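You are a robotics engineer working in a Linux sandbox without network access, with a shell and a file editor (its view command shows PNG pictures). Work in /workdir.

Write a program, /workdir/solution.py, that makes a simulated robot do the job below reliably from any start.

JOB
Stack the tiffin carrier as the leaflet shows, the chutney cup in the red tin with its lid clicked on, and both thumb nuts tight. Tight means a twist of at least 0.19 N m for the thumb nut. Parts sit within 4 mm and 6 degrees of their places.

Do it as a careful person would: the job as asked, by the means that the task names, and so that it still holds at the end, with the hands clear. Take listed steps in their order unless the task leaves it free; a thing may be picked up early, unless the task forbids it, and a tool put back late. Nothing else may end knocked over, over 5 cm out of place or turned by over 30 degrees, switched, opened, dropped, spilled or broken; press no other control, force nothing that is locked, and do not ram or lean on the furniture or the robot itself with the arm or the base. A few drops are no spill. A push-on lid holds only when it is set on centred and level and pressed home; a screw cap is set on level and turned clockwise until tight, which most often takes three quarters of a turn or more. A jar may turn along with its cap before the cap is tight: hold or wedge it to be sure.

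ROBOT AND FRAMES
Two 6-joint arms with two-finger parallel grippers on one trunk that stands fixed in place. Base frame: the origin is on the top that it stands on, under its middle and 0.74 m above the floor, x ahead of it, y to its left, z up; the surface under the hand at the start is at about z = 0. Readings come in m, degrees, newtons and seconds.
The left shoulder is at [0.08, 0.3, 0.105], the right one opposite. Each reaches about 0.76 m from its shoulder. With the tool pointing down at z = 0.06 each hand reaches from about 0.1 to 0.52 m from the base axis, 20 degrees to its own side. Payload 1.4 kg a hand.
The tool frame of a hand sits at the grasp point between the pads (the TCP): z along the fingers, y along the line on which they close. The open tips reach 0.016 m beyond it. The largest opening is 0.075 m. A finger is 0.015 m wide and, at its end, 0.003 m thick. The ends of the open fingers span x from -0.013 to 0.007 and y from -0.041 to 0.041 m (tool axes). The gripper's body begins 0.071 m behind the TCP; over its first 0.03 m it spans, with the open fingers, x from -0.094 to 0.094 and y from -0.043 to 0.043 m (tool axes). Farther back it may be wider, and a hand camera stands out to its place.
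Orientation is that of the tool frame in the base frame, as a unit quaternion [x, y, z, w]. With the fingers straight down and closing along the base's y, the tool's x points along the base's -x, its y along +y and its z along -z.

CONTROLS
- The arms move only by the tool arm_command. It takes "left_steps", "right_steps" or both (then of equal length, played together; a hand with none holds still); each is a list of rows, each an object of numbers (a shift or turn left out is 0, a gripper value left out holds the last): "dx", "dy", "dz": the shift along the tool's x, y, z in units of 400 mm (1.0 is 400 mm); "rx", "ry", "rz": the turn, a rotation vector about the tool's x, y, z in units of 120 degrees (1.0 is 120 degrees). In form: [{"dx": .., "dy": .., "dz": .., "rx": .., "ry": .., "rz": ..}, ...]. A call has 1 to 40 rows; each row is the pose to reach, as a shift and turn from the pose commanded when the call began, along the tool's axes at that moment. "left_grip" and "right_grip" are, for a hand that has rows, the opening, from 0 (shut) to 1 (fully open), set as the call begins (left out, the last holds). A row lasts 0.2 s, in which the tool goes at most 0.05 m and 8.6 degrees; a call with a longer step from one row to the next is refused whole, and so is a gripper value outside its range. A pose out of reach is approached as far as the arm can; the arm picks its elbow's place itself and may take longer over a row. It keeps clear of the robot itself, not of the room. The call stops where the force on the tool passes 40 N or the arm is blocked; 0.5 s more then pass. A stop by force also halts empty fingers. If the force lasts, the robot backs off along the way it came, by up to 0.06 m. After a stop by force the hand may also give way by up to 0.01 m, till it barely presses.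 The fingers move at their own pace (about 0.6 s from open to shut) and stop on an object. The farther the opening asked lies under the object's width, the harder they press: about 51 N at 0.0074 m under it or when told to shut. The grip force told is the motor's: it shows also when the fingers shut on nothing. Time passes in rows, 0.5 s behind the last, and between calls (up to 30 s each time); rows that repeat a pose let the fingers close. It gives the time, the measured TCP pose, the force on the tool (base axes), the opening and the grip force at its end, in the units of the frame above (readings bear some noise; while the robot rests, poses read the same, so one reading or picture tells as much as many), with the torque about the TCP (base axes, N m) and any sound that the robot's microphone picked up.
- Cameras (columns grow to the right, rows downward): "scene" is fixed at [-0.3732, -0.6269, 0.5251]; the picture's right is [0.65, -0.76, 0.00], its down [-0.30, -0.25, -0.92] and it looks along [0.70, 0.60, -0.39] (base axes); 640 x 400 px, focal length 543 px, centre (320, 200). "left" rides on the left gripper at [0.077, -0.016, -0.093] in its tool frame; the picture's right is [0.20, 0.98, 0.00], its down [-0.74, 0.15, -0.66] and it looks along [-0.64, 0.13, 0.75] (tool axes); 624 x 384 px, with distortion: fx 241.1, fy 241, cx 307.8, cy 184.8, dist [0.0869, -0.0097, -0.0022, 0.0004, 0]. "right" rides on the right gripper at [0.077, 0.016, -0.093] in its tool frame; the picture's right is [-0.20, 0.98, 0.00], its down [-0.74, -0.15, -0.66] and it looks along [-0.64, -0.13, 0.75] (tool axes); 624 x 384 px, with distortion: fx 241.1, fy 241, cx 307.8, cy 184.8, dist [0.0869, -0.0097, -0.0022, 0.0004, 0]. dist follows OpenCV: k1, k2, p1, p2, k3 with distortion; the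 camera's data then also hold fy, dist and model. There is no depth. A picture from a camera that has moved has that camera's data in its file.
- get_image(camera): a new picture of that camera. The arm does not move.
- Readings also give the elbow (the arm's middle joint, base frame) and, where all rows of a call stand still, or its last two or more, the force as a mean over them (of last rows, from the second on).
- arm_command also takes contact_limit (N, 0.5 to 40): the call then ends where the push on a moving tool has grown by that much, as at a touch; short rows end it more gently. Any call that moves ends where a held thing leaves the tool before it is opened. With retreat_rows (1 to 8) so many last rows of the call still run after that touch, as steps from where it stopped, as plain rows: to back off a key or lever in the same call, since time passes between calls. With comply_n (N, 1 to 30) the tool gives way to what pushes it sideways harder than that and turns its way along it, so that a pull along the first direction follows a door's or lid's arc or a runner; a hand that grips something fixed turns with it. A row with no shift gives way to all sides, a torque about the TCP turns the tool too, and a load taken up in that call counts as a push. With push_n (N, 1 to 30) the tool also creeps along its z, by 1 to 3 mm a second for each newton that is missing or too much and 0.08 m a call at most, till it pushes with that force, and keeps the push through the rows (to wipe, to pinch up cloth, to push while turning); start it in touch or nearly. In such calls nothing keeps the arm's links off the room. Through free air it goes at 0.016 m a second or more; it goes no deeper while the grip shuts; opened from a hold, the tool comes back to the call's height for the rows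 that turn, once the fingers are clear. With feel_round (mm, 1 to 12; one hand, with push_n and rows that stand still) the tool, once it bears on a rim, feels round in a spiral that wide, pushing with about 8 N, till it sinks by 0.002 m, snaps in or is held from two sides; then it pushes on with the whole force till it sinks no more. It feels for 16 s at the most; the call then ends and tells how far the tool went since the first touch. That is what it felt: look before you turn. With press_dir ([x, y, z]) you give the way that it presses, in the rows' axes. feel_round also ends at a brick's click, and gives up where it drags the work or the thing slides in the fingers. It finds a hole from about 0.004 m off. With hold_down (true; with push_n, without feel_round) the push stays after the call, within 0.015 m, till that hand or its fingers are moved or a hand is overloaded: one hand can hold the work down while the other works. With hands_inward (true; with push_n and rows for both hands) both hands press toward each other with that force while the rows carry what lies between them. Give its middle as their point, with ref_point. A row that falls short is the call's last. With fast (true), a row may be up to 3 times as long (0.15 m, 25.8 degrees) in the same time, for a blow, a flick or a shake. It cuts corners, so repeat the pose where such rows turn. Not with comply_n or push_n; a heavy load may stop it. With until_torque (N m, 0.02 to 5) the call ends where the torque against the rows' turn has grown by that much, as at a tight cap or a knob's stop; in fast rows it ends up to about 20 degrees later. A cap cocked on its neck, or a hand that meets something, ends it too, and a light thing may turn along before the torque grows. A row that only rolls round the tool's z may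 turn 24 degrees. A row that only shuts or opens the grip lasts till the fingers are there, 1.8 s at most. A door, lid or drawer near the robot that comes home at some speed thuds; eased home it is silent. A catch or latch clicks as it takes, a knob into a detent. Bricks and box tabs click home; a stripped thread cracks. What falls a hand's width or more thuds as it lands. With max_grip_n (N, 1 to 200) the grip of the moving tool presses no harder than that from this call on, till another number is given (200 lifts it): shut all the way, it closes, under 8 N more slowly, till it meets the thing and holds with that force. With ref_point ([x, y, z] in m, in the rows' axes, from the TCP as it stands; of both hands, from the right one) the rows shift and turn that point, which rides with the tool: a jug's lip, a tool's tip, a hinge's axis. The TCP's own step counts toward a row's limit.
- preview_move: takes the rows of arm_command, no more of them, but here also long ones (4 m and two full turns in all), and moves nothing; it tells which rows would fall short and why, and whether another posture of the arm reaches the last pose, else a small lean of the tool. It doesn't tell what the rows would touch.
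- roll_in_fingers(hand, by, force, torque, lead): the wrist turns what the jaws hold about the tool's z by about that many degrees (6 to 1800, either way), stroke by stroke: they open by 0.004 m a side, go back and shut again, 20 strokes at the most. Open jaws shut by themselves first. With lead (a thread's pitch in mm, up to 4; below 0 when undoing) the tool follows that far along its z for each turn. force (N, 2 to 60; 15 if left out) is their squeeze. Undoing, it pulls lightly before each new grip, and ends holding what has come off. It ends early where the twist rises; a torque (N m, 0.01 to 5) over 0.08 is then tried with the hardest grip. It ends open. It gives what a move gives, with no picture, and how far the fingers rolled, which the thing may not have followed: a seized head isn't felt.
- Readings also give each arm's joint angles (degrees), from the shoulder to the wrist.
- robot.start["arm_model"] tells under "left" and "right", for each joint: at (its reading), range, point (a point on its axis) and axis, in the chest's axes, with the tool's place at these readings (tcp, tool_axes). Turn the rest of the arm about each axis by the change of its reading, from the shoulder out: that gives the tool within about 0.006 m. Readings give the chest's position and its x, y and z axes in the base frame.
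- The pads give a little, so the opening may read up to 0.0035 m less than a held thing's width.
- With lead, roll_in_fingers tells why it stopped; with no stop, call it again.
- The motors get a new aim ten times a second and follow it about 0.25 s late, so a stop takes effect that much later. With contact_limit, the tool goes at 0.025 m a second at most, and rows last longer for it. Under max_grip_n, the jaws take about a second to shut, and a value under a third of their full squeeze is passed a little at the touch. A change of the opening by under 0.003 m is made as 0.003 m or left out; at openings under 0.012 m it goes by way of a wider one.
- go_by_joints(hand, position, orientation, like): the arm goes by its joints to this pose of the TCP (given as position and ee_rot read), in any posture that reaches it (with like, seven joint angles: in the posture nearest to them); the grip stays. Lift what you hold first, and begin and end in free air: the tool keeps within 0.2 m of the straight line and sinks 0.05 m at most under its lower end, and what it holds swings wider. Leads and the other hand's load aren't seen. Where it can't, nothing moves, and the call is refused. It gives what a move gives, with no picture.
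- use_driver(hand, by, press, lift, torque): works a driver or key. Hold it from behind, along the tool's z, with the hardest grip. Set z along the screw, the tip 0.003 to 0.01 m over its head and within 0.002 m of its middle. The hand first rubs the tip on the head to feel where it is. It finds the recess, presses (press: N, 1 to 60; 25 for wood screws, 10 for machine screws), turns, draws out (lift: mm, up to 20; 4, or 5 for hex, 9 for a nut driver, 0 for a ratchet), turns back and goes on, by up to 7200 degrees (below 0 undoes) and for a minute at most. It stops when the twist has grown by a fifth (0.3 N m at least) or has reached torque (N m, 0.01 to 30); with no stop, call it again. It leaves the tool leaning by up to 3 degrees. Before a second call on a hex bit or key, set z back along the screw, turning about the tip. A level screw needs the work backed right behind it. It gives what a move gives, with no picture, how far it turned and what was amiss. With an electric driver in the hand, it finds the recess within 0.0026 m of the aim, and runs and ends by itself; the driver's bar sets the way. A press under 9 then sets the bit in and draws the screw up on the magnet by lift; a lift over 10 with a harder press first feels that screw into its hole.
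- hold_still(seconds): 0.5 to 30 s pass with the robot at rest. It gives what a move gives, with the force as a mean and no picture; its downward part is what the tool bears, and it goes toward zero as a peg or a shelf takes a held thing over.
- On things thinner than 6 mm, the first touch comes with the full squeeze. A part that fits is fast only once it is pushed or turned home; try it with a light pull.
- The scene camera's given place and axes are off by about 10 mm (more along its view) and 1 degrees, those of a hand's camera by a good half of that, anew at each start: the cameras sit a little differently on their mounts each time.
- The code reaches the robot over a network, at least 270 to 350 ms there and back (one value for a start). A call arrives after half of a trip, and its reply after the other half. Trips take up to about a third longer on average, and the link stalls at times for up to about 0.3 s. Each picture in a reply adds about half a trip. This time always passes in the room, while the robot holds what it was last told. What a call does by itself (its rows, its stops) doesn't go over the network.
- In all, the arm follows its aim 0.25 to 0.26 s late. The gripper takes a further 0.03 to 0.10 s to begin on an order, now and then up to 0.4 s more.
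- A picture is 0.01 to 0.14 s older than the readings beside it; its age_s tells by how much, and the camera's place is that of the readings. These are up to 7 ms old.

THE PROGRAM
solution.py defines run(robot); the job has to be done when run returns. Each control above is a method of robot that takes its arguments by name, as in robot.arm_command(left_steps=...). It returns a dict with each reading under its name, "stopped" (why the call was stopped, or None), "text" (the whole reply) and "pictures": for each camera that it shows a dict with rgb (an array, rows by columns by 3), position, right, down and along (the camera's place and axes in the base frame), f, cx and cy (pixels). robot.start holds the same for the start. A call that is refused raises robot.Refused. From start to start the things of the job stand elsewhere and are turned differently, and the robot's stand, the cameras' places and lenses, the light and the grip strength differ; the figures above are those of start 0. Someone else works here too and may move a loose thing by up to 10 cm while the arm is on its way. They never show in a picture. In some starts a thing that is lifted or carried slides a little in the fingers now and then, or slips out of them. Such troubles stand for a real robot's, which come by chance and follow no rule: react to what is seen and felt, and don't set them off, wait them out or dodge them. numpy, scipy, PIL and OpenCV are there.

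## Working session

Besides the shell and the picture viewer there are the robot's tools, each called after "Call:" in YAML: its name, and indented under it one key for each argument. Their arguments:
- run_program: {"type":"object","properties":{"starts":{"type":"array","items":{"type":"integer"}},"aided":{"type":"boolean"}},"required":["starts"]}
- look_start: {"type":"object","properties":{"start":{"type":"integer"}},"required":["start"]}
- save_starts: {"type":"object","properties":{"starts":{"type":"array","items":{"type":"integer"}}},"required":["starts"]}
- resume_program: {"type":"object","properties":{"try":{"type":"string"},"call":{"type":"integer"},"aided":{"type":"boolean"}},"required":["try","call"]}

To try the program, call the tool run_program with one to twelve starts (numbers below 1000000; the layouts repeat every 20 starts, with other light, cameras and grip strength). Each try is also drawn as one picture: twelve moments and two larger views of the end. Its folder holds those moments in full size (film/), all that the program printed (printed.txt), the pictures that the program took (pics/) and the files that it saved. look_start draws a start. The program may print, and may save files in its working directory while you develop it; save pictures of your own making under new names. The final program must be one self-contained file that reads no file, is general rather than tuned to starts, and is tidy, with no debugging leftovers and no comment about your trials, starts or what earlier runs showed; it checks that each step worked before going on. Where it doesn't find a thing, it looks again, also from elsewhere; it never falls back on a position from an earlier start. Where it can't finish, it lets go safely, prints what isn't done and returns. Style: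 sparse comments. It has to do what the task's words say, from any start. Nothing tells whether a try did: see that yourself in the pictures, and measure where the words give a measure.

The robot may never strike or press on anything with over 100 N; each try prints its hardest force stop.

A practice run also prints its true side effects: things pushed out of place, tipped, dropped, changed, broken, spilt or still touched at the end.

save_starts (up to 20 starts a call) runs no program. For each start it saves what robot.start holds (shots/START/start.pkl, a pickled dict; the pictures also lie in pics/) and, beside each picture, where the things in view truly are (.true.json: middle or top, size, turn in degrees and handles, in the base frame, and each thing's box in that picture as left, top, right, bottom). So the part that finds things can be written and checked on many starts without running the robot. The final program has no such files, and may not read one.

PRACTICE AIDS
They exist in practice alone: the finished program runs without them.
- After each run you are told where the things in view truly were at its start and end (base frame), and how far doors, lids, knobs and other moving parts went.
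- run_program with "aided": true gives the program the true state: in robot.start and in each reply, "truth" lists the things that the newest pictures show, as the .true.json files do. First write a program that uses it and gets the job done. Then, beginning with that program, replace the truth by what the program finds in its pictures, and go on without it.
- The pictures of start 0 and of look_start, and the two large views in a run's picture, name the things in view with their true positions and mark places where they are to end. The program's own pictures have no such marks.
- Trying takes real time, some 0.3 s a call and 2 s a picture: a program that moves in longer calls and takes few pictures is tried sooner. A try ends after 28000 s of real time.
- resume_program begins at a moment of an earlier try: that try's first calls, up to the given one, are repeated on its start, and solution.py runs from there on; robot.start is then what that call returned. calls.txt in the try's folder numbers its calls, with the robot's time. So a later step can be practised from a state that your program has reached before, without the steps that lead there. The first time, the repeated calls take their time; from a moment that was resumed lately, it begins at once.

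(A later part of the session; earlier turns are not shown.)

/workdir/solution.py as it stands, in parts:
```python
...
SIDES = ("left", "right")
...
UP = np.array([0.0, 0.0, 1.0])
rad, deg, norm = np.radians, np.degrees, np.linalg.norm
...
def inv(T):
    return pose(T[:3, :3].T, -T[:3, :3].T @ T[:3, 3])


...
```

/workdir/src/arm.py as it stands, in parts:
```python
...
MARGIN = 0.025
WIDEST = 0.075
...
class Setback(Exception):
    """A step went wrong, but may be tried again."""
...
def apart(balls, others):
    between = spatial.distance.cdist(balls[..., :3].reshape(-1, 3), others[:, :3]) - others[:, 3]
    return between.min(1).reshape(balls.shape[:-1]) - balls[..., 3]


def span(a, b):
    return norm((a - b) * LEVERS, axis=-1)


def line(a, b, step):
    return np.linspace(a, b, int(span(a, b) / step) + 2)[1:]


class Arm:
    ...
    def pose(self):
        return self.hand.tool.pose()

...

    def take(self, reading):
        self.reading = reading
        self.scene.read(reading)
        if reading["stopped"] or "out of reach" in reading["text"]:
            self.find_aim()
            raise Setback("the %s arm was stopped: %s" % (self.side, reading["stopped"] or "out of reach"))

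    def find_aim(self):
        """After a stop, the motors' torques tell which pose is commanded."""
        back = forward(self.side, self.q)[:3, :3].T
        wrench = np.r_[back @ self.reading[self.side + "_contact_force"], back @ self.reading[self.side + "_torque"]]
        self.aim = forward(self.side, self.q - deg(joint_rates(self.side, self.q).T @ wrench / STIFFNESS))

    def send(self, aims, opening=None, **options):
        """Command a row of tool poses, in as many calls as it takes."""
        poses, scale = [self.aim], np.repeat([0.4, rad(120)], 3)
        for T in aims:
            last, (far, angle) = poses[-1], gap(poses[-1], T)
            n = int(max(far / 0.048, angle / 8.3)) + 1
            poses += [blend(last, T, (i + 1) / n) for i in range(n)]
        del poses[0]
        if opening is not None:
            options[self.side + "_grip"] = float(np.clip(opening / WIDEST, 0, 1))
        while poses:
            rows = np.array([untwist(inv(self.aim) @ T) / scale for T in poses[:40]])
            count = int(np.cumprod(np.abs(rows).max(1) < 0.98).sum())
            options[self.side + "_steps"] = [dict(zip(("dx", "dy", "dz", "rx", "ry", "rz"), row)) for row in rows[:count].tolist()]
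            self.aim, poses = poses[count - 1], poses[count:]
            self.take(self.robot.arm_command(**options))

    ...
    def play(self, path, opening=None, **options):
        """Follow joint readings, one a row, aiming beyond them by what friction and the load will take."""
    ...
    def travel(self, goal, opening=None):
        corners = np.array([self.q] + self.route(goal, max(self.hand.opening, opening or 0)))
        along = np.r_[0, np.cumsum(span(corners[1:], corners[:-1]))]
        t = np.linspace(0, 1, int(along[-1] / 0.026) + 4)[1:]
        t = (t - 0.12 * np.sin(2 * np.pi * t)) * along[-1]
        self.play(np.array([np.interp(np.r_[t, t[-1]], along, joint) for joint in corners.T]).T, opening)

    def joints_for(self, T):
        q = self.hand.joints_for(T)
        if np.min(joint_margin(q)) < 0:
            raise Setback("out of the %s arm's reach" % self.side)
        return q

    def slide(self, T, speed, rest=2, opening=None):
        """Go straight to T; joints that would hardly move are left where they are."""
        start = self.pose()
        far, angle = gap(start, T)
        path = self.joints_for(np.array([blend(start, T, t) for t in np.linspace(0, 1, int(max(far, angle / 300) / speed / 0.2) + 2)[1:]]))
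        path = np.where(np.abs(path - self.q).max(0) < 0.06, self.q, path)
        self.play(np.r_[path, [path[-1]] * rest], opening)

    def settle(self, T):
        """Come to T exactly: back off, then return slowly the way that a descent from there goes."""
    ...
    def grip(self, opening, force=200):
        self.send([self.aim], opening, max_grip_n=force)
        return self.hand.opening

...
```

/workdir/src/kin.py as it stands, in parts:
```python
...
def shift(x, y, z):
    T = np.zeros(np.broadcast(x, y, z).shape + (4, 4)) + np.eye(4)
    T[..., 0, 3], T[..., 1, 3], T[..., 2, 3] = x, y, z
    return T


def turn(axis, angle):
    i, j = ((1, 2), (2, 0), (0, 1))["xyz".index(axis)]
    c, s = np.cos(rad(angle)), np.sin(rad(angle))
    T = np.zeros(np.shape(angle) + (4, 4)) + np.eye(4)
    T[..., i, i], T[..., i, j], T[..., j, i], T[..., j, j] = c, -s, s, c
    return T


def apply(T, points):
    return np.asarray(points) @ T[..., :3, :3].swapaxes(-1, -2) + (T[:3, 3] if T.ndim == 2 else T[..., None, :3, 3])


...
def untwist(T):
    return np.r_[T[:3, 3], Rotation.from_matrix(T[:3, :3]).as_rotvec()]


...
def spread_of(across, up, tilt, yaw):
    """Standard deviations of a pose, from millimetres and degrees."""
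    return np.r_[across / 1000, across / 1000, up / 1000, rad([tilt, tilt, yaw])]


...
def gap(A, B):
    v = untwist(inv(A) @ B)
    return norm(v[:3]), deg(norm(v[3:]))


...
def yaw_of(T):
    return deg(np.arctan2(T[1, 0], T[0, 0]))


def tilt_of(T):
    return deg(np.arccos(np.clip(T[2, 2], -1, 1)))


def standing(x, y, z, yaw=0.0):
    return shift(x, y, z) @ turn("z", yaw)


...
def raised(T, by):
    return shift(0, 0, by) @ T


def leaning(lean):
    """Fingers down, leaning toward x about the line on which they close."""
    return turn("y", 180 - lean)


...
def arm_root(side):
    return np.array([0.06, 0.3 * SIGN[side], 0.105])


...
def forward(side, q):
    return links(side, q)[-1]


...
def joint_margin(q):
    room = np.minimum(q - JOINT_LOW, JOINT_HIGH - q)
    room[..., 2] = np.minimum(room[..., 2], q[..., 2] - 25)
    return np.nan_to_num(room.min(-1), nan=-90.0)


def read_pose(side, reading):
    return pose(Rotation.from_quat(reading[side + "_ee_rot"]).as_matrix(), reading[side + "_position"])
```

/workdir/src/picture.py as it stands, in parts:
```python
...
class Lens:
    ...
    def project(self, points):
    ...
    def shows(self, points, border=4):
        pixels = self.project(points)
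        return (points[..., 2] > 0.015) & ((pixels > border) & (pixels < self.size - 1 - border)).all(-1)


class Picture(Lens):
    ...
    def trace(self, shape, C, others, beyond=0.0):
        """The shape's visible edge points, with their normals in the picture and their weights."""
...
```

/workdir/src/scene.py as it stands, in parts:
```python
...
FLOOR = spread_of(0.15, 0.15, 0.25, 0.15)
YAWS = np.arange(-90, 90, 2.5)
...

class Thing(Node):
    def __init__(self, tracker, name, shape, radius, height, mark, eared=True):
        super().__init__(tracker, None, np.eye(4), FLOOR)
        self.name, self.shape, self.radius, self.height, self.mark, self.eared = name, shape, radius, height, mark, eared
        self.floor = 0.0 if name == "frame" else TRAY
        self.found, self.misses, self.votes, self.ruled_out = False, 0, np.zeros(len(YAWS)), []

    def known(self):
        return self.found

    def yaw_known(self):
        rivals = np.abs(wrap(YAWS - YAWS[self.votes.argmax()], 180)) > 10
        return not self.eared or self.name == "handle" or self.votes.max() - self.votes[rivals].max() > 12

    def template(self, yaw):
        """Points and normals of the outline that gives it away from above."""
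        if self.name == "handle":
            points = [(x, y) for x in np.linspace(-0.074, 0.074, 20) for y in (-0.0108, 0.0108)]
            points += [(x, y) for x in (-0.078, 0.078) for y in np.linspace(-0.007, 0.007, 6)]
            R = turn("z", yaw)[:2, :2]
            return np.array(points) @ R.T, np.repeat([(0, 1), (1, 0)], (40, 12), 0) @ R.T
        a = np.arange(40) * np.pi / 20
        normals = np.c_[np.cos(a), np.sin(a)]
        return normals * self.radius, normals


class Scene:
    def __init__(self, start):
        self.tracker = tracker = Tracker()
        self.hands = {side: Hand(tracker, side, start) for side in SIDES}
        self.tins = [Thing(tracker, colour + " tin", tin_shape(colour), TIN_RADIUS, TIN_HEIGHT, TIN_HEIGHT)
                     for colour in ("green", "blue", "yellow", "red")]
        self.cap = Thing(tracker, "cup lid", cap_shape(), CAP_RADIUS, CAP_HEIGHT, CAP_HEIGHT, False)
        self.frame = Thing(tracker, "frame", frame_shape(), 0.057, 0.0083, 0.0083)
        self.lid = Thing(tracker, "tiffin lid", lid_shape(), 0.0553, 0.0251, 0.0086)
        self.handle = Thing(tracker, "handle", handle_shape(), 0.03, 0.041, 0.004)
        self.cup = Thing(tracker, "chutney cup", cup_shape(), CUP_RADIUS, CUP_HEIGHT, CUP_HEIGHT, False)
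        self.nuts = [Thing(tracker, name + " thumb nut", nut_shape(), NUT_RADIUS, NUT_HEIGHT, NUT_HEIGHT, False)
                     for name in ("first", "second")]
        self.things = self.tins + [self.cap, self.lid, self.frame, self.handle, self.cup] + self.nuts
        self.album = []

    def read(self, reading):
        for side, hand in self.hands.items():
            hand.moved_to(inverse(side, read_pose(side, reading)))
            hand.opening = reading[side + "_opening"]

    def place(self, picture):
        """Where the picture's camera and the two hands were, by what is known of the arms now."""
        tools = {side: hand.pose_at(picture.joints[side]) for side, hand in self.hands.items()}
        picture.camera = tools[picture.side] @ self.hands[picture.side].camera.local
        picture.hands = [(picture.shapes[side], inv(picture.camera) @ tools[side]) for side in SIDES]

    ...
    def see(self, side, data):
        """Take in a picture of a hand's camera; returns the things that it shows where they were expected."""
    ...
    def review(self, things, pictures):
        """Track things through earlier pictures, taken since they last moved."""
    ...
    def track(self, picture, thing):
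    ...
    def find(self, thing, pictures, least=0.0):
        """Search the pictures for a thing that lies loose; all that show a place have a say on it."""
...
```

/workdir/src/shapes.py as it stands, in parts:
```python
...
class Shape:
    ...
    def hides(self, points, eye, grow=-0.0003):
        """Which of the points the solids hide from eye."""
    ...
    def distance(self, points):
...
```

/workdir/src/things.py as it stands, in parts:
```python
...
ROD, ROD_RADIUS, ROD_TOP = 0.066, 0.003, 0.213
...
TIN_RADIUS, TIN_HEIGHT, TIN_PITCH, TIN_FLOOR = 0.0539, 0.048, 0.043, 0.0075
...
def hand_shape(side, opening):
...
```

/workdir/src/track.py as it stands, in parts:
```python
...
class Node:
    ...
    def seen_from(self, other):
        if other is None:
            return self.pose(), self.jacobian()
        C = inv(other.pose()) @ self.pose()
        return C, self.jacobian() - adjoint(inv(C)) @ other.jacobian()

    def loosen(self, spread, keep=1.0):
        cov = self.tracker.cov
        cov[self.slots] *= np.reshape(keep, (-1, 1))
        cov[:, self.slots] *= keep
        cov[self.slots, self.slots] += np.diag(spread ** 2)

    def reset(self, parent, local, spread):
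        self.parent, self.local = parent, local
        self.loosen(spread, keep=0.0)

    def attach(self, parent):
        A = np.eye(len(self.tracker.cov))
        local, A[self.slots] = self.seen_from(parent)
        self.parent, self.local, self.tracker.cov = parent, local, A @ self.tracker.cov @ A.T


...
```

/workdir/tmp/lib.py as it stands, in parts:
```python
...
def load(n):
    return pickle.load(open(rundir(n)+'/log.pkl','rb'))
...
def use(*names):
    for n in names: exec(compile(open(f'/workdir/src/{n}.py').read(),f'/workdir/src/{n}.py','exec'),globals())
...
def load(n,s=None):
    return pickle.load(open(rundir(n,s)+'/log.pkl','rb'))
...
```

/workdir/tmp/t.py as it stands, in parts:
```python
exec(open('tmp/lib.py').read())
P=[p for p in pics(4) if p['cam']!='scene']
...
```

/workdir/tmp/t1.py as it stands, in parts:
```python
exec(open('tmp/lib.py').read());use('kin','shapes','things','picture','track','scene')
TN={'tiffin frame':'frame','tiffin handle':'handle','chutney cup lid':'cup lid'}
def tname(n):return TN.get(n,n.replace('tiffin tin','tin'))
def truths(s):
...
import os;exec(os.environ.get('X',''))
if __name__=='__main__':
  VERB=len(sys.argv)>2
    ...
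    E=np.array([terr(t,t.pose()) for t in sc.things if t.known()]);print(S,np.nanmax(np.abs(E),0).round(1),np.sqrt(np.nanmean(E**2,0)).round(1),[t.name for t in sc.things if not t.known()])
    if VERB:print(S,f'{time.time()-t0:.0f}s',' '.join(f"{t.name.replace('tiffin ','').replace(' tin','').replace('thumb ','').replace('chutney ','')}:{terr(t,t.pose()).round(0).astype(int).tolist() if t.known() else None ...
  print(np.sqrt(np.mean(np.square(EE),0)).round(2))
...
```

```bash
cd /workdir; export OMP_NUM_THREADS=1; python - <<'E'
s=open('src/arm.py').read()
old=s[s.index('    def take(self, reading):'):s.index('    def send(self')]
new='''    def take(self, reading):
        self.reading = reading
        self.scene.read(reading)
        if reading["stopped"] or "out of reach" in reading["text"]:
            self.find_aim()
            raise Setback("the %s arm was stopped: %s" % (self.side, reading["stopped"] or "out of reach"))

    def find_aim(self):
        """After a stop the commanded pose is unknown, so command the one where the tool is."""
        self.aim = read_pose(self.side, self.reading)
        try:
            self.scene.read(self.robot.go_by_joints(
                hand=self.side, position=self.reading[self.side + "_position"],
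                orientation=self.reading[self.side + "_ee_rot"], like=self.reading[self.side + "_joint angles"]))
        except self.robot.Refused as refusal:
            print(refusal)

'''
s=s.replace(old,new)
open('src/arm.py','w').write(s)

s=open('src/scene.py').read()
old=s[s.index('class Thing(Node):'):s.index('    def known(self):')]
new='''class Thing(Node):
    def __init__(self, tracker, name, shape, radius, height, mark, weight, eared=True):
        super().__init__(tracker, None, np.eye(4), FLOOR)
        self.name, self.shape, self.radius, self.height, self.mark = name, shape, radius, height, mark
        self.weight, self.eared, self.floor = weight, eared, 0.0 if name == "frame" else TRAY
        self.found, self.misses, self.votes, self.ruled_out = False, 0, np.zeros(len(YAWS)), []
        edge = shape.points[::len(shape.points) // 50 + 1]
        self.balls = np.c_[edge, np.full(len(edge), 0.002)]

'''
s=s.replace(old,new)
s=s.replace("TIN_RADIUS, TIN_HEIGHT, TIN_HEIGHT)","TIN_RADIUS, TIN_HEIGHT, TIN_HEIGHT, 0.9)")
s=s.replace("CAP_HEIGHT, CAP_HEIGHT, False)","CAP_HEIGHT, CAP_HEIGHT, 0.05, False)")
s=s.replace("0.057, 0.0083, 0.0083)","0.057, ROD_TOP, 0.0083, 2.0)")
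s=s.replace("0.0553, 0.0251, 0.0086)","0.0553, 0.0251, 0.0086, 0.7)")
s=s.replace("0.03, 0.041, 0.004)","0.03, 0.041, 0.004, 0.5)")
s=s.replace("CUP_HEIGHT, CUP_HEIGHT, False)","CUP_HEIGHT, CUP_HEIGHT, 0.2, False)")
s=s.replace("NUT_HEIGHT, NUT_HEIGHT, False)","NUT_HEIGHT, NUT_HEIGHT, 0.2, False)")
s=s.replace("        self.album = []\n","        self.album, self.limits = [], (np.inf, np.inf)\n")
s=s.replace('''    def place(self, picture):''','''    def room(self, balls, skip=()):
        """For each ball, the way to the table, the camera pole, the nearest thing or what stands behind the things."""
        x, y, z, radius = np.moveaxis(balls, -1, 0)
        limit = np.where(y > self.frame.pose()[1, 3] - 0.1, *self.limits)
        behind = np.maximum(limit + 0.3 * z - x, z - 0.29)
        room = np.minimum.reduce([z - TRAY, np.hypot(x, y) - 0.065, behind]) - radius
        for thing in self.things:
            if thing.known() and thing not in skip and not any(thing.parent is hand.tool for hand in self.hands.values()):
                T = thing.pose()
                near = (np.hypot(x - T[0, 3], y - T[1, 3]) < 0.12 + radius) & (z < T[2, 3] + thing.height + 0.04 + radius)
                room[near] = np.minimum(room[near], thing.shape.distance(apply(inv(T), balls[near][:, :3])) - radius[near])
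        return room

    def fence(self):
        """Keep the arms from going beyond the farthest things, where the leaflet and other things stand."""
        places = np.array([thing.pose()[:2, 3] + (thing.radius, 0) for thing in self.things if thing.known()])
        left = places[:, 1] >= self.frame.pose()[1, 3]
        self.limits = max(places[left, 0]) + 0.02, max(places[:, 0]) + 0.06

    def place(self, picture):''')
open('src/scene.py','w').write(s)
E
cat > src/plan.py <<'E'


# ---------------------------------------------------------------- planning

LEANS = np.arange(-60, 61, 5.0)
HOVER = 0.1


class Hold:
    """The ways to hold a thing: tool poses in its frame, by turn about its axis and by style."""

    def __init__(self, styles, awkward, turns, width, play, force):
        self.poses = turn("z", np.arange(turns)[:, None] * 360 / turns) @ styles
        self.awkward, self.width, self.gape, self.force = awkward, width, min(width + 2 * play, WIDEST), force
        self.loose = max(width + 0.007, 0.013)


def by_wall():
    styles = [shift(0, s * TIN_RADIUS, TIN_HEIGHT - 0.006) @ leaning(LEANS) @ shift(0.004, 0, -0.002) for s in (-1, 1)]
    return Hold(np.concatenate(styles), np.tile(LEANS, 2), 48, 0.002, 0.011, 200)


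def by_sides(radius, lowest, play, force):
    """Across an upright cylinder, with the fingertips going no lower than lowest."""
    drop = np.maximum(*(x * np.sin(rad(LEANS)) + z * np.cos(rad(LEANS)) for x, z in ((0.0055, 0.0025), (-0.008, -0.0025))))
    return Hold(shift(0, 0, lowest + drop) @ leaning(LEANS) @ shift(-0.001, 0, -0.0135), LEANS, 48, 2 * radius, play, force)


def by_bar():
    lean, tilt = (a.ravel() for a in np.meshgrid(LEANS, np.arange(-55, 56, 5.0)))
    styles = shift(0, 0, 0.034) @ turn("x", tilt) @ leaning(lean) @ shift(0.002, 0, -0.004)
    return Hold(styles, np.hypot(lean, tilt), 2, 0.0134, 0.009, 200)


def strain(arm, poses, rise, opening, skip=(), load=None):
    """How poorly the arm stands at each pose and can rise from it; infinite where it can't."""
    shape, poses = poses.shape[:-2], poses.reshape(-1, 4, 4)
    q = arm.hand.joints_for(poses)
    margin = np.minimum(joint_margin(q), joint_margin(arm.hand.joints_for(raised(poses, rise))))
    cost, able = np.full(len(poses), np.inf), margin > 3
    if able.any():
        room = arm.room(arm.balls(q[able], opening, load), skip, alone=True)
        tight = ((0.012 - room).clip(0) ** 2).sum(1) / 0.012 ** 2
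        cost[able] = np.where(room.min(1) > 0, tight + ((12 - margin[able]).clip(0) / 8) ** 2, np.inf)
    return cost.reshape(shape)


def sight(eyes, targets, seen):
    """What cameras at eyes tell about the shift and turn of a thing whose points they see."""
    rays = targets - eyes[:, None]
    length = norm(rays, axis=2, keepdims=True)
    across = (np.eye(3) - rays[..., None] * rays[..., None, :] / length[..., None] ** 2) * (seen[..., None] / length ** 2)[..., None]
    J = np.concatenate([np.broadcast_to(np.eye(3), (len(targets), 3, 3)), np.cross(UP, targets - targets.mean(0))[..., None] / ROD], 2)
    return (J.swapaxes(1, 2) @ across @ J).sum(1)


def in_view(arm, tools, targets, blinds):
    cameras = tools @ arm.hand.camera.local
    seen = arm.hand.lens.shows(apply(inv(cameras), targets), 25)
    own = apply(inv(tools), targets).reshape(-1, 3)
    seen &= ~hand_shape(arm.side, arm.hand.opening).hides(own, arm.hand.camera.local[:3, 3], 0.004).reshape(seen.shape)
    for shape, T in blinds:
        for k, target in enumerate(apply(inv(T), targets)):
            seen[:, k] &= ~shape.hides(apply(inv(T), cameras[:, :3, 3]), target, 0.001)
    return cameras[:, :3, 3], seen


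def vantage(arm, targets, blinds=(), avoid=None, known=0.0, near=0.15, far=0.34):
    """Joint readings from which the arm's camera adds most to what is known of the targets."""
    n, centre = 6000, targets.mean(0)
    heading = deg(np.arctan2(*(centre - arm_root(arm.side))[1::-1]))
    tools = turn("z", heading + RANDOM.uniform(-90, 90, n)) @ leaning(RANDOM.uniform(0, 100, n)) @ turn("z", RANDOM.uniform(-180, 180, n))
    rays = np.c_[RANDOM.uniform(-0.7, 0.7, n), RANDOM.uniform(-0.5, 0.2, n), np.ones(n)]
    points = apply(arm.hand.camera.local, rays / norm(rays, axis=1, keepdims=True) * RANDOM.uniform(near, far, (n, 1)))
    tools[:, :3, 3] = centre - np.einsum("nij,nj->ni", tools[:, :3, :3], points)
    q, tools = np.r_[[arm.q], arm.hand.joints_for(tools)], np.r_[[arm.pose()], tools]
    able = joint_margin(q) > 4
    q, (eyes, seen) = q[able], in_view(arm, tools[able], targets, blinds)
    doubt = np.sqrt(np.trace(inv(sight(eyes, targets, seen) + known + 2 * np.eye(4)), axis1=1, axis2=2))
    cost = doubt * (2 - seen.mean(1)) * (1 + 0.25 * span(q, arm.q))
    for batch in np.array_split(np.argsort(cost), len(cost) // 100 + 1):
        balls = arm.balls(q[batch])
        room = arm.room(balls) if avoid is None else np.minimum(arm.room(balls), apart(balls, avoid))
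        free = batch[(room.min(1) > MARGIN + 0.008) & seen[batch].any(1)]
        if len(free):
            debug("vantage", arm, q[free[0]], doubt[free[0]], seen[free[0]], eyes[free[0]] - centre)
            return q[free[0]]
    raise Setback("no place from which the %s hand could look" % arm.side)
E
cat > tmp/p1.py <<'E'
exec(open('tmp/lib.py').read());use('kin','shapes','things','picture','track','scene','arm','plan')
def debug(*a,**k):pass
LAY=pickle.load(open('tmp/layouts.pkl','rb'))
TN={'tiffin frame':'frame','tiffin handle':'handle','chutney cup lid':'cup lid'}
def tname(n):return TN.get(n,n.replace('tiffin tin','tin'))
class Fake:
    def __init__(s,k):s.start=pickle.load(open(f'shots/{k}/start.pkl','rb'))
def world(k):
    r=Fake(k);sc=Scene(r.start);arms=[Arm(r,sc,s) for s in SIDES];arms[0].other,arms[1].other=arms[1],arms[0]
    nuts=list(sc.nuts)
    for t in LAY[k]:
        th=nuts.pop(0) if t['name']=='thumb nut' and nuts else next((x for x in sc.things if x.name==tname(t['name'])),None)
        if th: th.reset(None,standing(*t['centre'][:2],th.floor,t['yaw']),FLOOR);th.found=True
    sc.fence()
    return sc,arms
if __name__=='__main__':
  for k in eval(sys.argv[1]):
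    sc,arms=world(k);t0=time.time();out=[]
    steps=[(t,by_wall(),.003+.043*i,.223) for i,t in enumerate(sc.tins)]+[(sc.cup,by_sides(CUP_RADIUS,.011,.008,20),.138,.223),(sc.cap,by_sides(CAP_RADIUS,.0015,.008,15),.156,.223),(sc.lid,by_sides(.0105,.0105,.009,200),.175,.223),(sc.handle,by_bar(),.2,.223)]+[(n,by_sides(NUT_RADIUS,.003,.007,25),.204,.223) for n in sc.nuts]
    for th,H,z,top in steps:
        seat=shift(0,0,z) if th not in sc.nuts else shift(0,0,z)@EARS[sc.nuts.index(th)]
        res=[]
        for a in arms:
            take=strain(a,th.pose()@H.poses,.075,H.gape,[th]);give=strain(a,sc.frame.pose()@seat@H.poses,top-z,H.loose,[th])
            A=len(take);tot=np.array([take+np.roll(give,-s,0)+(H.awkward/50)**2 for s in ((0,A//2) if th.eared else range(A))])
            s,i,j=np.unravel_index(tot.argmin(),tot.shape);res.append((tot.min(),a.side[0],H.awkward[j],np.isfinite(take).any(),np.isfinite(give).any()))
        b=min(res);out.append(f"{th.name[:5]}:{b[1]}{b[2]:.0f}/{b[0]:.1f}" if np.isfinite(b[0]) else f"{th.name[:5]}:NONE{[(int(r[3]),int(r[4])) for r in res]}".replace(' ',''))
        th.reset(sc.frame,seat,FLOOR)
    print(k,' '.join(out),f'{time.time()-t0:.0f}s',flush=True)
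E
python tmp/p1.py "range(0,10)" > tmp/o1.txt & python tmp/p1.py "range(10,20)" > tmp/o2.txt; wait; cat tmp/o1.txt tmp/o2.txt
```

```text
0 green:r35/0.5 blue :l35/0.5 yello:r35/0.5 red t:l35/0.5 chutn:l30/1.1 cup l:l30/2.2 tiffi:r35/0.5 handl:r32/0.4 first:l35/1.5 secon:r30/1.5 1s
1 green:r35/0.5 blue :l45/0.8 yello:r35/0.5 red t:l45/0.8 chutn:r30/1.1 cup l:r30/2.2 tiffi:r30/0.4 handl:r32/0.4 first:r35/1.5 secon:r30/1.5 1s
2 green:r40/0.6 blue :l35/0.5 yello:l35/0.5 red t:l35/0.5 chutn:l35/1.2 cup l:l30/2.2 tiffi:r35/0.5 handl:r36/0.5 first:l30/1.5 secon:r30/1.5 1s
3 green:r30/0.5 blue :r35/0.5 yello:r30/0.4 red t:l40/0.6 chutn:r30/1.1 cup l:r30/2.2 tiffi:r30/0.4 handl:r28/0.3 first:l30/1.5 secon:r30/1.5 1s
4 green:r30/0.4 blue :r35/0.6 yello:r30/0.8 red t:l35/0.5 chutn:l30/1.1 cup l:l30/2.2 tiffi:r25/0.3 handl:r28/0.3 first:r30/1.5 secon:l30/1.5 1s
5 green:r30/0.4 blue :l30/0.4 yello:r30/0.4 red t:l30/0.4 chutn:l30/1.1 cup l:l30/2.2 tiffi:r30/0.4 handl:r27/0.3 first:r30/1.5 secon:r30/1.5 1s
6 green:r30/0.4 blue :l30/0.4 yello:r30/0.4 red t:l30/0.4 chutn:l30/1.1 cup l:l30/2.2 tiffi:r30/0.4 handl:r34/0.5 first:l30/1.5 secon:l30/1.5 1s
7 green:r30/0.4 blue :r35/0.5 yello:r35/0.5 red t:l40/0.6 chutn:r30/1.1 cup l:r30/2.2 tiffi:r25/0.3 handl:r27/0.3 first:r30/1.5 secon:l30/1.5 1s
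8 green:r30/0.4 blue :l40/0.8 yello:r30/0.4 red t:l45/0.8 chutn:r30/1.1 cup l:r30/2.2 tiffi:r30/0.4 handl:r28/0.3 first:r30/1.5 secon:r30/1.5 1s
9 green:r30/0.5 blue :l30/0.4 yello:r30/0.4 red t:l30/0.4 chutn:l30/1.1 cup l:l30/2.2 tiffi:r30/0.4 handl:r27/0.3 first:r30/1.5 secon:r30/1.5 1s
10 green:r35/0.5 blue :l35/0.6 yello:r35/0.5 red t:l35/0.6 chutn:l35/1.5 cup l:r30/2.3 tiffi:r30/0.4 handl:r32/0.4 first:r30/1.5 secon:l30/1.5 1s
11 green:r30/0.4 blue :l35/0.5 yello:r30/0.7 red t:l35/0.5 chutn:r30/1.1 cup l:r30/2.2 tiffi:r25/0.3 handl:r29/0.4 first:l30/1.5 secon:r30/1.5 1s
12 green:r35/0.5 blue :l35/0.5 yello:r30/0.4 red t:l35/0.6 chutn:r30/1.1 cup l:r30/2.2 tiffi:r25/0.3 handl:l81/3.7 first:l30/1.5 secon:r30/1.5 1s
13 green:r35/0.5 blue :l30/0.5 yello:l30/0.4 red t:l30/0.4 chutn:l30/1.1 cup l:l30/2.2 tiffi:r30/0.4 handl:r25/0.3 first:r30/1.5 secon:l30/1.5 1s
14 green:r35/0.5 blue :r45/0.8 yello:r35/0.5 red t:l45/0.8 chutn:r35/1.2 cup l:r30/2.2 tiffi:r30/0.4 handl:r29/0.3 first:r35/1.5 secon:r30/1.5 1s
15 green:r30/0.4 blue :r35/0.5 yello:r30/0.5 red t:l40/0.6 chutn:r30/1.1 cup l:r30/2.2 tiffi:r30/0.4 handl:r25/0.3 first:l30/1.5 secon:r30/1.5 1s
16 green:r30/0.4 blue :r30/0.4 yello:r30/0.4 red t:r30/0.4 chutn:r30/1.1 cup l:r30/2.2 tiffi:r30/0.4 handl:r30/0.4 first:r30/1.5 secon:r30/1.5 1s
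17 green:r35/0.6 blue :l45/0.8 yello:r35/0.7 red t:l45/0.8 chutn:r30/1.1 cup l:r30/2.2 tiffi:r30/0.4 handl:r34/0.5 first:r30/1.5 secon:r35/1.6 1s
18 green:r30/0.4 blue :r35/0.5 yello:r35/0.5 red t:r35/0.6 chutn:r30/1.1 cup l:r30/2.2 tiffi:r25/0.4 handl:r28/0.3 first:r30/1.5 secon:r30/1.5 1s
19 green:r30/0.4 blue :r35/0.5 yello:r30/0.4 red t:l35/0.5 chutn:r30/1.1 cup l:r30/2.2 tiffi:r25/0.3 handl:r28/0.3 first:r30/1.5 secon:l30/1.5 1s
```

```bash
cd /workdir; export OMP_NUM_THREADS=1; cat > src/job.py <<'E'


# ---------------------------------------------------------------- the job

# joint readings of the left arm that overlook its side of the table
OVERVIEWS = np.array([(0, -15, 85, 82, 0, 0), (-25, -15, 85, 82, 0, 0), (30, -20, 87, 82, 30, -100),
                      (0, -15, 85, 82, 35, -100), (-15, -10, 85, 82, -35, 100), (-42, -5, 85, 80, -35, 100)], float)
MIRROR = {"left": np.ones(6), "right": np.array([-1, 1, 1, 1, -1, -1])}
OVER_RODS = ROD_TOP + 0.012


class Step:
    """A thing to set on a base: at x and the height seat in the base's frame, first able to touch it at the height mouth."""

    def __init__(self, thing, hold, base, seat, mouth, eye=0.0, x=0.0):
        self.thing, self.hold, self.base, self.seat, self.mouth, self.x = thing, hold, base, seat, mouth, x
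        self.keys = np.array([(-ROD, 0, eye), (ROD, 0, eye)] if thing.eared else [(0, 0, eye)])
        self.spin = 0.0

    def place(self, height, spin=None):
        return self.base.pose() @ shift(self.x, 0, height) @ turn("z", self.spin if spin is None else spin)

    def tool(self, height, spin=None):
        return self.place(height, spin) @ inv(self.thing.local)

    def top(self):
        return OVER_RODS - self.base.pose()[2, 3]

    def spins(self):
        return np.arange(0, 360, 180 if self.thing.eared else 7.5)

    def offsets(self):
        """How far the thing's key points lie beside their places, and at which heights the thing stands there."""
        points = apply(inv(self.place(0)) @ self.thing.pose(), self.keys) - self.keys
        return norm(points[:, :2], axis=1), points[:, 2]


class Job:
    def __init__(self, robot):
        self.robot, self.scene = robot, Scene(robot.start)
        self.arms = left, right = [Arm(robot, self.scene, side) for side in SIDES]
        left.other, right.other = right, left

    def look(self, arm):
        seen = arm.look()
        for thing in self.scene.things:
            if thing.parent is None and thing.misses and self.scene.find(thing, self.scene.album[-1:], 0.7):
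                if self.scene.track(self.scene.album[-1], thing):
                    seen.append(thing)
        return seen

    def survey(self):
        scene = self.scene
        for arm in self.arms:
            arm.play(line(arm.q, np.array([0, -5, 95, 82, 0, 0]), 0.025))
        for i, view in enumerate(OVERVIEWS):
            for arm in self.arms:
                try:
                    arm.travel(view * MIRROR[arm.side], 0.0 if i == 1 else WIDEST)
                except Setback:
                    continue
                self.look(arm)
                for thing in scene.tins + [scene.lid, scene.frame]:
                    if not thing.known() and scene.find(thing, scene.album[-1:], 0.7):
                        scene.track(scene.album[-1], thing)
            if i == 4:
                self.rest(self.arms[1])
        for thing in scene.things:
            if not thing.known():
                scene.find(thing, scene.album)
        scene.review(scene.things, scene.album)
        scene.fence()

    def rest(self, arm):
        arm.travel(OVERVIEWS[0] * MIRROR[arm.side])

    def search(self, thing):
        raise Setback("the %s wasn't found" % thing.name)

    def choose(self, step):
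        """The arm and the hold that suit best both where the thing lies and where it goes."""
        thing, hold, options = step.thing, step.hold, []
        for arm in self.arms:
            take = strain(arm, thing.pose() @ hold.poses, 0.075, hold.gape, [thing]) + (hold.awkward / 50) ** 2
            give = strain(arm, step.place(step.seat, 0) @ hold.poses, step.top() - step.seat, hold.loose, [thing])
            cost = take + np.min([np.roll(give, -round(spin * len(give) / 360), 0) for spin in step.spins()], 0)
            options.append((cost.min(), arm, hold.poses.reshape(-1, 4, 4)[cost.argmin()]))
        cost, arm, grasp = min(options, key=lambda option: option[0])
        if np.isinf(cost):
            raise Setback("no hand can take the %s to its place" % thing.name)
        return arm, grasp

    def column(self, arm, low, high, opening):
        poses = raised(low, np.linspace(0, high[2, 3] - low[2, 3], 5))
        return arm.balls(arm.joints_for(poses), opening).reshape(-1, 4)

    def pick(self, step):
        thing, hold = step.thing, step.hold
        arm, grasp = self.choose(step)
        low = thing.pose() @ grasp
        high = raised(low, HOVER - low[2, 3])
        if apart(arm.other.balls(arm.other.q), self.column(arm, low, high, hold.gape)).min() < MARGIN + 0.01:
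            self.rest(arm.other)
        arm.travel(arm.joints_for(high), hold.gape)
        thing.loosen(spread_of(1.5, 0, 0, 1.5 * thing.eared))
        if thing not in self.look(arm):
            thing.found = False
            raise Setback("the %s isn't where it was" % thing.name)
        if gap(low, thing.pose() @ grasp)[0] > 0.012:
            raise Setback("the %s has been moved" % thing.name)
        arm.settle(raised(thing.pose() @ grasp, 0.03))
        self.look(arm)
        arm.slide(thing.pose() @ grasp, 0.03)
        debug("grasp", arm, thing, grasp)
        opening = arm.grip(0, hold.force)
        thing.reset(arm.hand.tool, shift(0, (inv(grasp) - inv(arm.pose()) @ thing.pose())[1, 3], 0) @ inv(arm.pose()) @ thing.pose(),
                    spread_of(2, 2, 3, 3 if thing.eared else 0.3))
        debug("gripped", arm, thing, grasp)
        arm.slide(raised(arm.pose(), HOVER - arm.pose()[2, 3]), 0.06)
        self.watch(arm, thing)
        debug("lifted", arm, thing, grasp)
        return arm

    def watch(self, arm, thing):
        """Look how the thing lies in the hand."""
        thing.loosen(spread_of(0.5, 0.5, 0.5, 0.5 * thing.eared))
        if thing not in self.look(arm):
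            thing.loosen(spread_of(5, 5, 7, 7 * thing.eared))
            if not self.scene.track(self.scene.album[-1], thing):
                raise Setback("the %s isn't seen in the hand" % thing.name)

    def bring(self, arm, step):
        """Post the other hand where it sees most, and carry the thing over its place."""
        thing, spins = step.thing, step.spins()
        step.spin = spins[strain(arm, step.tool(step.seat, spins), step.top() - step.seat, step.hold.loose).argmin()]
        poised = step.tool(step.mouth + 0.005)
        reach = ROD if thing.eared else thing.radius
        targets = apply(step.place(step.mouth + step.keys[0, 2]), [(x, 0, z) for x in (-reach, reach) for z in (-0.012, 0.005)])
        blinds = [(thing.shape, step.place(step.mouth + 0.005))] if thing.eared else [(self.scene.tins[3].shape, self.scene.tins[3].pose())]
        eyes, seen = in_view(arm, poised[None], targets, blinds)
        blinds.append((hand_shape(arm.side, arm.hand.opening), poised))
        column = self.column(arm, step.tool(step.seat), step.tool(step.top() + 0.02), step.hold.loose)
        arm.other.travel(vantage(arm.other, targets, blinds, column, sight(eyes, targets, seen)))
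        step.base.loosen(spread_of(1, 0, 0, 1))
        self.look(arm.other)
        arm.travel(arm.joints_for(step.tool(step.top())))

    def inspect(self, arm, step):
        self.watch(arm, step.thing)
        self.look(arm.other)
        debug("inspect", arm, step)
        return step.offsets()

    def align(self, arm, step, height, tolerance):
        for _ in range(6):
            arm.settle(step.tool(height))
            beside, heights = self.inspect(arm, step)
            if beside.max() < tolerance and np.abs(heights - height).max() < 0.003:
                return

    def insert(self, arm, step):
        if self.inspect(arm, step)[0].max() > 0.004:
            self.align(arm, step, step.top(), 0.003)
        for attempt in range(5):
            arm.slide(step.tool(step.mouth + 0.012), 0.04, 0)
            self.align(arm, step, step.mouth + 0.005, 0.0007)
            depth = max(step.mouth - 0.008, step.seat - 0.001)
            arm.slide(raised(arm.pose(), depth - step.offsets()[1].mean()), 0.008)
            step.thing.loosen(spread_of(1.5, 2, 3, 1))
            self.scene.frame.loosen(spread_of(1, 0.3, 0.5, 0.5))
            beside, heights = self.inspect(arm, step)
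            if heights.max() < step.mouth - 0.003:
                return
        raise Setback("the %s doesn't go in" % step.thing.name)

    def lower(self, arm, step):
        frame = self.scene.frame
        arm.slide(step.tool(step.seat + 0.012), 0.04, 0)
        arm.slide(step.tool(step.seat - 0.003), 0.012)
        step.thing.loosen(spread_of(2, 2, 3, 2))
        frame.loosen(spread_of(3, 0.3, 1, 2))
        self.inspect(arm, step)
        arm.grip(step.hold.loose)
        step.thing.attach(frame)
        step.thing.loosen(spread_of(1, 2, 2, 1))
        frame.loosen(spread_of(1.5, 0.3, 0.5, 1))
        arm.slide(raised(arm.pose(), step.top() - step.seat), 0.06)
        self.look(arm)
        self.look(arm.other)
        debug("inspect", arm, step)

    def put(self, step):
        arm = self.pick(step)
        self.bring(arm, step)
        self.insert(arm, step)
        self.lower(arm, step)

    def steps(self):
        scene = self.scene
        steps = [Step(tin, by_wall(), scene.frame, 0.003 + i * TIN_PITCH, ROD_TOP - 0.0355, 0.0355) for i, tin in enumerate(scene.tins)]
        return steps

    def run(self):
        self.survey()
        for step in self.steps():
            self.put(step)
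E
cat > src/dev.py <<'E'

import pickle, traceback, sys
np.set_printoptions(precision=1,suppress=True,linewidth=220)
class Logger:
    def __init__(s,robot):
        s._r=robot;s.start=robot.start;s.Refused=robot.Refused;s.log=[('start',{},robot.start,None)];s.note=None;s.truth=[];s.time=0
    def __getattr__(s,n):
        f=getattr(s._r,n)
        def call(**k):
            r=f(**k)
            r2=dict(r);s.time=r.get('time_s',s.time)
            if r.get('truth'):s.truth=r['truth']
            for l in r['text'].split('\n'):
                if 'sound' in l or 'heard' in l or 'click' in l or 'thud' in l: say('TEXT',l)
            if r.get('pictures'):
                r2['pictures']={c:dict(p,rgb=cv2.imencode('.png',p['rgb'])[1]) for c,p in r['pictures'].items()}
            s.log.append((n,k,r2,s.note));s.note=None
            return r
        return call
    def save(s):
        pickle.dump(s.log,open('log.pkl','wb'));pickle.dump(DOTS,open('dots.pkl','wb'));open('trace.txt','w').write('\n'.join(TRACE))
TN={'tiffin frame':'frame','tiffin handle':'handle','chutney cup lid':'cup lid'}
TRACE=[];DOTS={}
def say(*a):
    TRACE.append(f'{len(LG.log)-1:4d} {LG.time:6.1f} '+' '.join(map(str,a)))
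def tru(thing):
    c=[t for t in LG.truth if TN.get(t['name'],t['name'].replace('tiffin tin','tin'))==thing.name or(t['name']=='thumb nut' and 'nut' in thing.name)]
    if not c:return None
    t=min(c,key=lambda t:norm(thing.pose()[:2,3]-t['centre'][:2]))
    return [round(1000*x) for x in (*t['centre'][:2],*t['foot_top_z'])]+[round(t['yaw']),t['tilt']]
def six(T):return untwist(T)*np.r_[[1000]*3,[57.3]*3]
def est(t):T=t.pose();return np.r_[T[:3,3]*1000,yaw_of(T),tilt_of(T)]
def debug(kind,*a):
    if kind in('track','fingers'):
        p,t,m=a[:3]
        if m.amount>8:
            DOTS.setdefault(len(LG.log)-1,[]).append((t.name if t else 'fingers',p.project(apply(m.pose(),m.points)).astype(np.float16),m.quality,m.amount,m.surprise))
            if m.quality<.45 or m.surprise>30:say('  miss',p.side,t.name if t else 'fingers',f'n={m.amount:.0f} q={m.quality:.2f} s={m.surprise:.0f}')
    elif kind=='find':pass
    elif kind=='play':
        arm,q,slack=a;e=arm.q-q;say('  play',arm.side[0],np.round(q),'err',np.array2string(e,precision=2),'s',slack.astype(int),'mm',(forward(arm.side,arm.q)-forward(arm.side,q))[:3,3]*1000,'bias',np.array2string(arm.bias,precision=2))
    elif kind=='vantage':say('vantage',a[0].side,f'doubt {a[2]:.2f}',a[3].astype(int),a[4]*1000)
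    elif kind in('grasp','gripped','lifted'):
        arm,t,g=a;say(kind,arm.side,t.name,'off',six(inv(g)@inv(t.pose())@arm.pose()),f'lean {180-tilt_of(g):.0f} open {arm.hand.opening*1000:.1f}',est(t),tru(t))
    elif kind=='inspect':
        arm,s=a;C,G=s.thing.seen_from(s.base);sd=np.sqrt(np.diag(G@s.thing.tracker.cov@G.T))*np.r_[[1000]*3,[57.3]*3]
        say('inspect',s.thing.name,'rel',six(inv(s.place(0))@s.thing.pose()),'sd',sd,'keys',np.ravel(s.offsets())*1000,'| est',est(s.thing),tru(s.thing),'| base',est(s.base),tru(s.base))
    else:say(kind,*a)
def run(robot):
    global LG
    LG=Logger(robot)
    try: main(LG)
    except Exception: traceback.print_exc(file=sys.stdout,limit=-4);say(traceback.format_exc())
    finally: LG.save()
def main(robot):
    Job(robot).run()
E
cat > build.sh <<'E'
cd /workdir/src; cat kin.py shapes.py things.py picture.py track.py scene.py arm.py plan.py job.py dev.py $@ > ../solution.py; python -c "import ast;ast.parse(open('/workdir/solution.py').read())"
E
sh build.sh
```

```text
(no output)
```

Call:
run_program:
  starts: [5,3]
  aided: true

```text
start 5: the program ran to its end; ended at 147 s after 46 calls; force stops 0; side effects: tiffin green is still touched; picture: runs/011_start5/film.png
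truly, at the start (base frame, m): tiffin frame middle [0.286, -0.025, 0.106], turned -11.0 degrees; green tiffin tin middle [0.395, -0.395, 0.028], turned -84.0 degrees; blue tiffin tin middle [0.226, 0.269, 0.029], turned 157.0 degrees; yellow tiffin tin middle [0.246, -0.221, 0.028], turned -91.0 degrees; red tiffin tin middle [0.392, 0.27, 0.028], turned -84.0 degrees; chutney cup middle [0.445, 0.116, 0.016], turned -10.0 degrees; tiffin lid middle [0.39, -0.217, 0.017], turned -92.0 degrees; tiffin handle middle [0.251, -0.399, 0.025], turned -80.0 degrees; chutney cup lid middle [0.343, 0.142, 0.009], turned -73.0 degrees; thumb nut middle [0.27, 0.135, 0.011], turned -90.0 degrees; thumb nut middle [0.213, 0.135, 0.011], turned -90.0 degrees; large tiffin tray middle [0.32, -0.307, 0.006], turned -88.0 degrees; small tiffin tray middle [0.32, 0.225, 0.006], turned -90.0 degrees; tiffin leaflet middle [0.586, 0.263, 0.133], turned -89.0 degrees
truly, at the end (base frame, m): tiffin frame middle [0.286, -0.025, 0.106], turned -11.0 degrees; green tiffin tin middle [0.284, -0.027, 0.244], turned -13.0 degrees; blue tiffin tin middle [0.226, 0.269, 0.029], turned 157.0 degrees; yellow tiffin tin middle [0.246, -0.221, 0.028], turned -91.0 degrees; red tiffin tin middle [0.392, 0.27, 0.028], turned -84.0 degrees; tiffin lid middle [0.39, -0.217, 0.017], turned -92.0 degrees; tiffin handle middle [0.251, -0.399, 0.025], turned -80.0 degrees; chutney cup lid middle [0.343, 0.142, 0.009], turned -73.0 degrees; thumb nut middle [0.27, 0.135, 0.011], turned -90.0 degrees; thumb nut middle [0.213, 0.135, 0.011], turned -90.0 degrees; small tiffin tray middle [0.32, 0.225, 0.006], turned -90.0 degrees; tiffin leaflet middle [0.586, 0.263, 0.133], turned -89.0 degrees;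 large tiffin tray middle [0.32, -0.307, 0.006], turned -88.0 degrees
Traceback (most recent call last):
  File "solution.py", line 1422, in put
    self.insert(arm, step)
    ~~~~~~~~~~~^^^^^^^^^^^
  File "solution.py", line 1392, in insert
    arm.slide(step.tool(step.mouth + 0.012), 0.04, 0)
    ~~~~~~~~~^^^^^^^^^^^^^^^^^^^^^^^^^^^^^^^^^^^^^^^^
  File "solution.py", line 1123, in slide
    self.play(np.r_[path, [path[-1]] * rest], opening)
              ~~~~~^^^^^^^^^^^^^^^^^^^^^^^^^
ValueError: all the input arrays must have same number of dimensions, but the array at index 0 has 2 dimension(s) and the array at index 1 has 1 dimension(s)

start 3: the program ran to its end; ended at 140 s after 45 calls; force stops 0; side effects: tiffin green is still touched; picture: runs/011_start3/film.png
truly, at the start (base frame, m): tiffin frame middle [0.356, -0.091, 0.106], turned -85.0 degrees; green tiffin tin middle [0.445, -0.482, 0.028], turned -84.0 degrees; blue tiffin tin middle [0.296, 0.21, 0.028], turned -98.0 degrees; yellow tiffin tin middle [0.296, -0.308, 0.028], turned -91.0 degrees; red tiffin tin middle [0.439, 0.203, 0.028], turned -87.0 degrees; chutney cup middle [0.455, 0.067, 0.016], turned -93.0 degrees; tiffin lid middle [0.434, -0.275, 0.017], turned 81.0 degrees; tiffin handle middle [0.301, -0.486, 0.025], turned -80.0 degrees; chutney cup lid middle [0.375, 0.071, 0.009], turned -93.0 degrees; thumb nut middle [0.31, 0.074, 0.011], turned -93.0 degrees; thumb nut middle [0.253, 0.077, 0.011], turned -93.0 degrees; large tiffin tray middle [0.37, -0.394, 0.006], turned -88.0 degrees; small tiffin tray middle [0.365, 0.162, 0.006], turned -93.0 degrees; tiffin leaflet middle [0.64, 0.22, 0.133], turned -90.0 degrees; roti cloth middle [0.206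, 0.631, 0.013], its own corners [[0.13, 0.636, 0.001], [0.206, 0.678, 0.001], [0.332, 0.682, 0.001], [0.219, 0.58, 0.001]], 30% lying open
truly, at the end (base frame, m): tiffin frame middle [0.356, -0.091, 0.106], turned -85.0 degrees; green tiffin tin middle [0.354, -0.088, 0.243], turned -87.0 degrees; blue tiffin tin middle [0.296, 0.21, 0.028], turned -98.0 degrees; yellow tiffin tin middle [0.296, -0.308, 0.028], turned -91.0 degrees; red tiffin tin middle [0.439, 0.203, 0.028], turned -87.0 degrees; chutney cup middle [0.455, 0.067, 0.016], turned -93.0 degrees; tiffin lid middle [0.434, -0.275, 0.017], turned 81.0 degrees; tiffin handle middle [0.301, -0.486, 0.025], turned -80.0 degrees; chutney cup lid middle [0.375, 0.071, 0.009], turned -93.0 degrees; thumb nut middle [0.31, 0.074, 0.011], turned -93.0 degrees; thumb nut middle [0.253, 0.077, 0.011], turned -93.0 degrees; small tiffin tray middle [0.365, 0.162, 0.006], turned -93.0 degrees; tiffin leaflet middle [0.64, 0.22, 0.133], turned -90.0 degrees; large tiffin tray middle [0.37, -0.394, 0.006], turned -88.0 degrees
Traceback (most recent call last):
  File "solution.py", line 1422, in put
    self.insert(arm, step)
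    ~~~~~~~~~~~^^^^^^^^^^^
  File "solution.py", line 1392, in insert
    arm.slide(step.tool(step.mouth + 0.012), 0.04, 0)
    ~~~~~~~~~^^^^^^^^^^^^^^^^^^^^^^^^^^^^^^^^^^^^^^^^
  File "solution.py", line 1123, in slide
    self.play(np.r_[path, [path[-1]] * rest], opening)
              ~~~~~^^^^^^^^^^^^^^^^^^^^^^^^^
ValueError: all the input arrays must have same number of dimensions, but the array at index 0 has 2 dimension(s) and the array at index 1 has 1 dimension(s)
```

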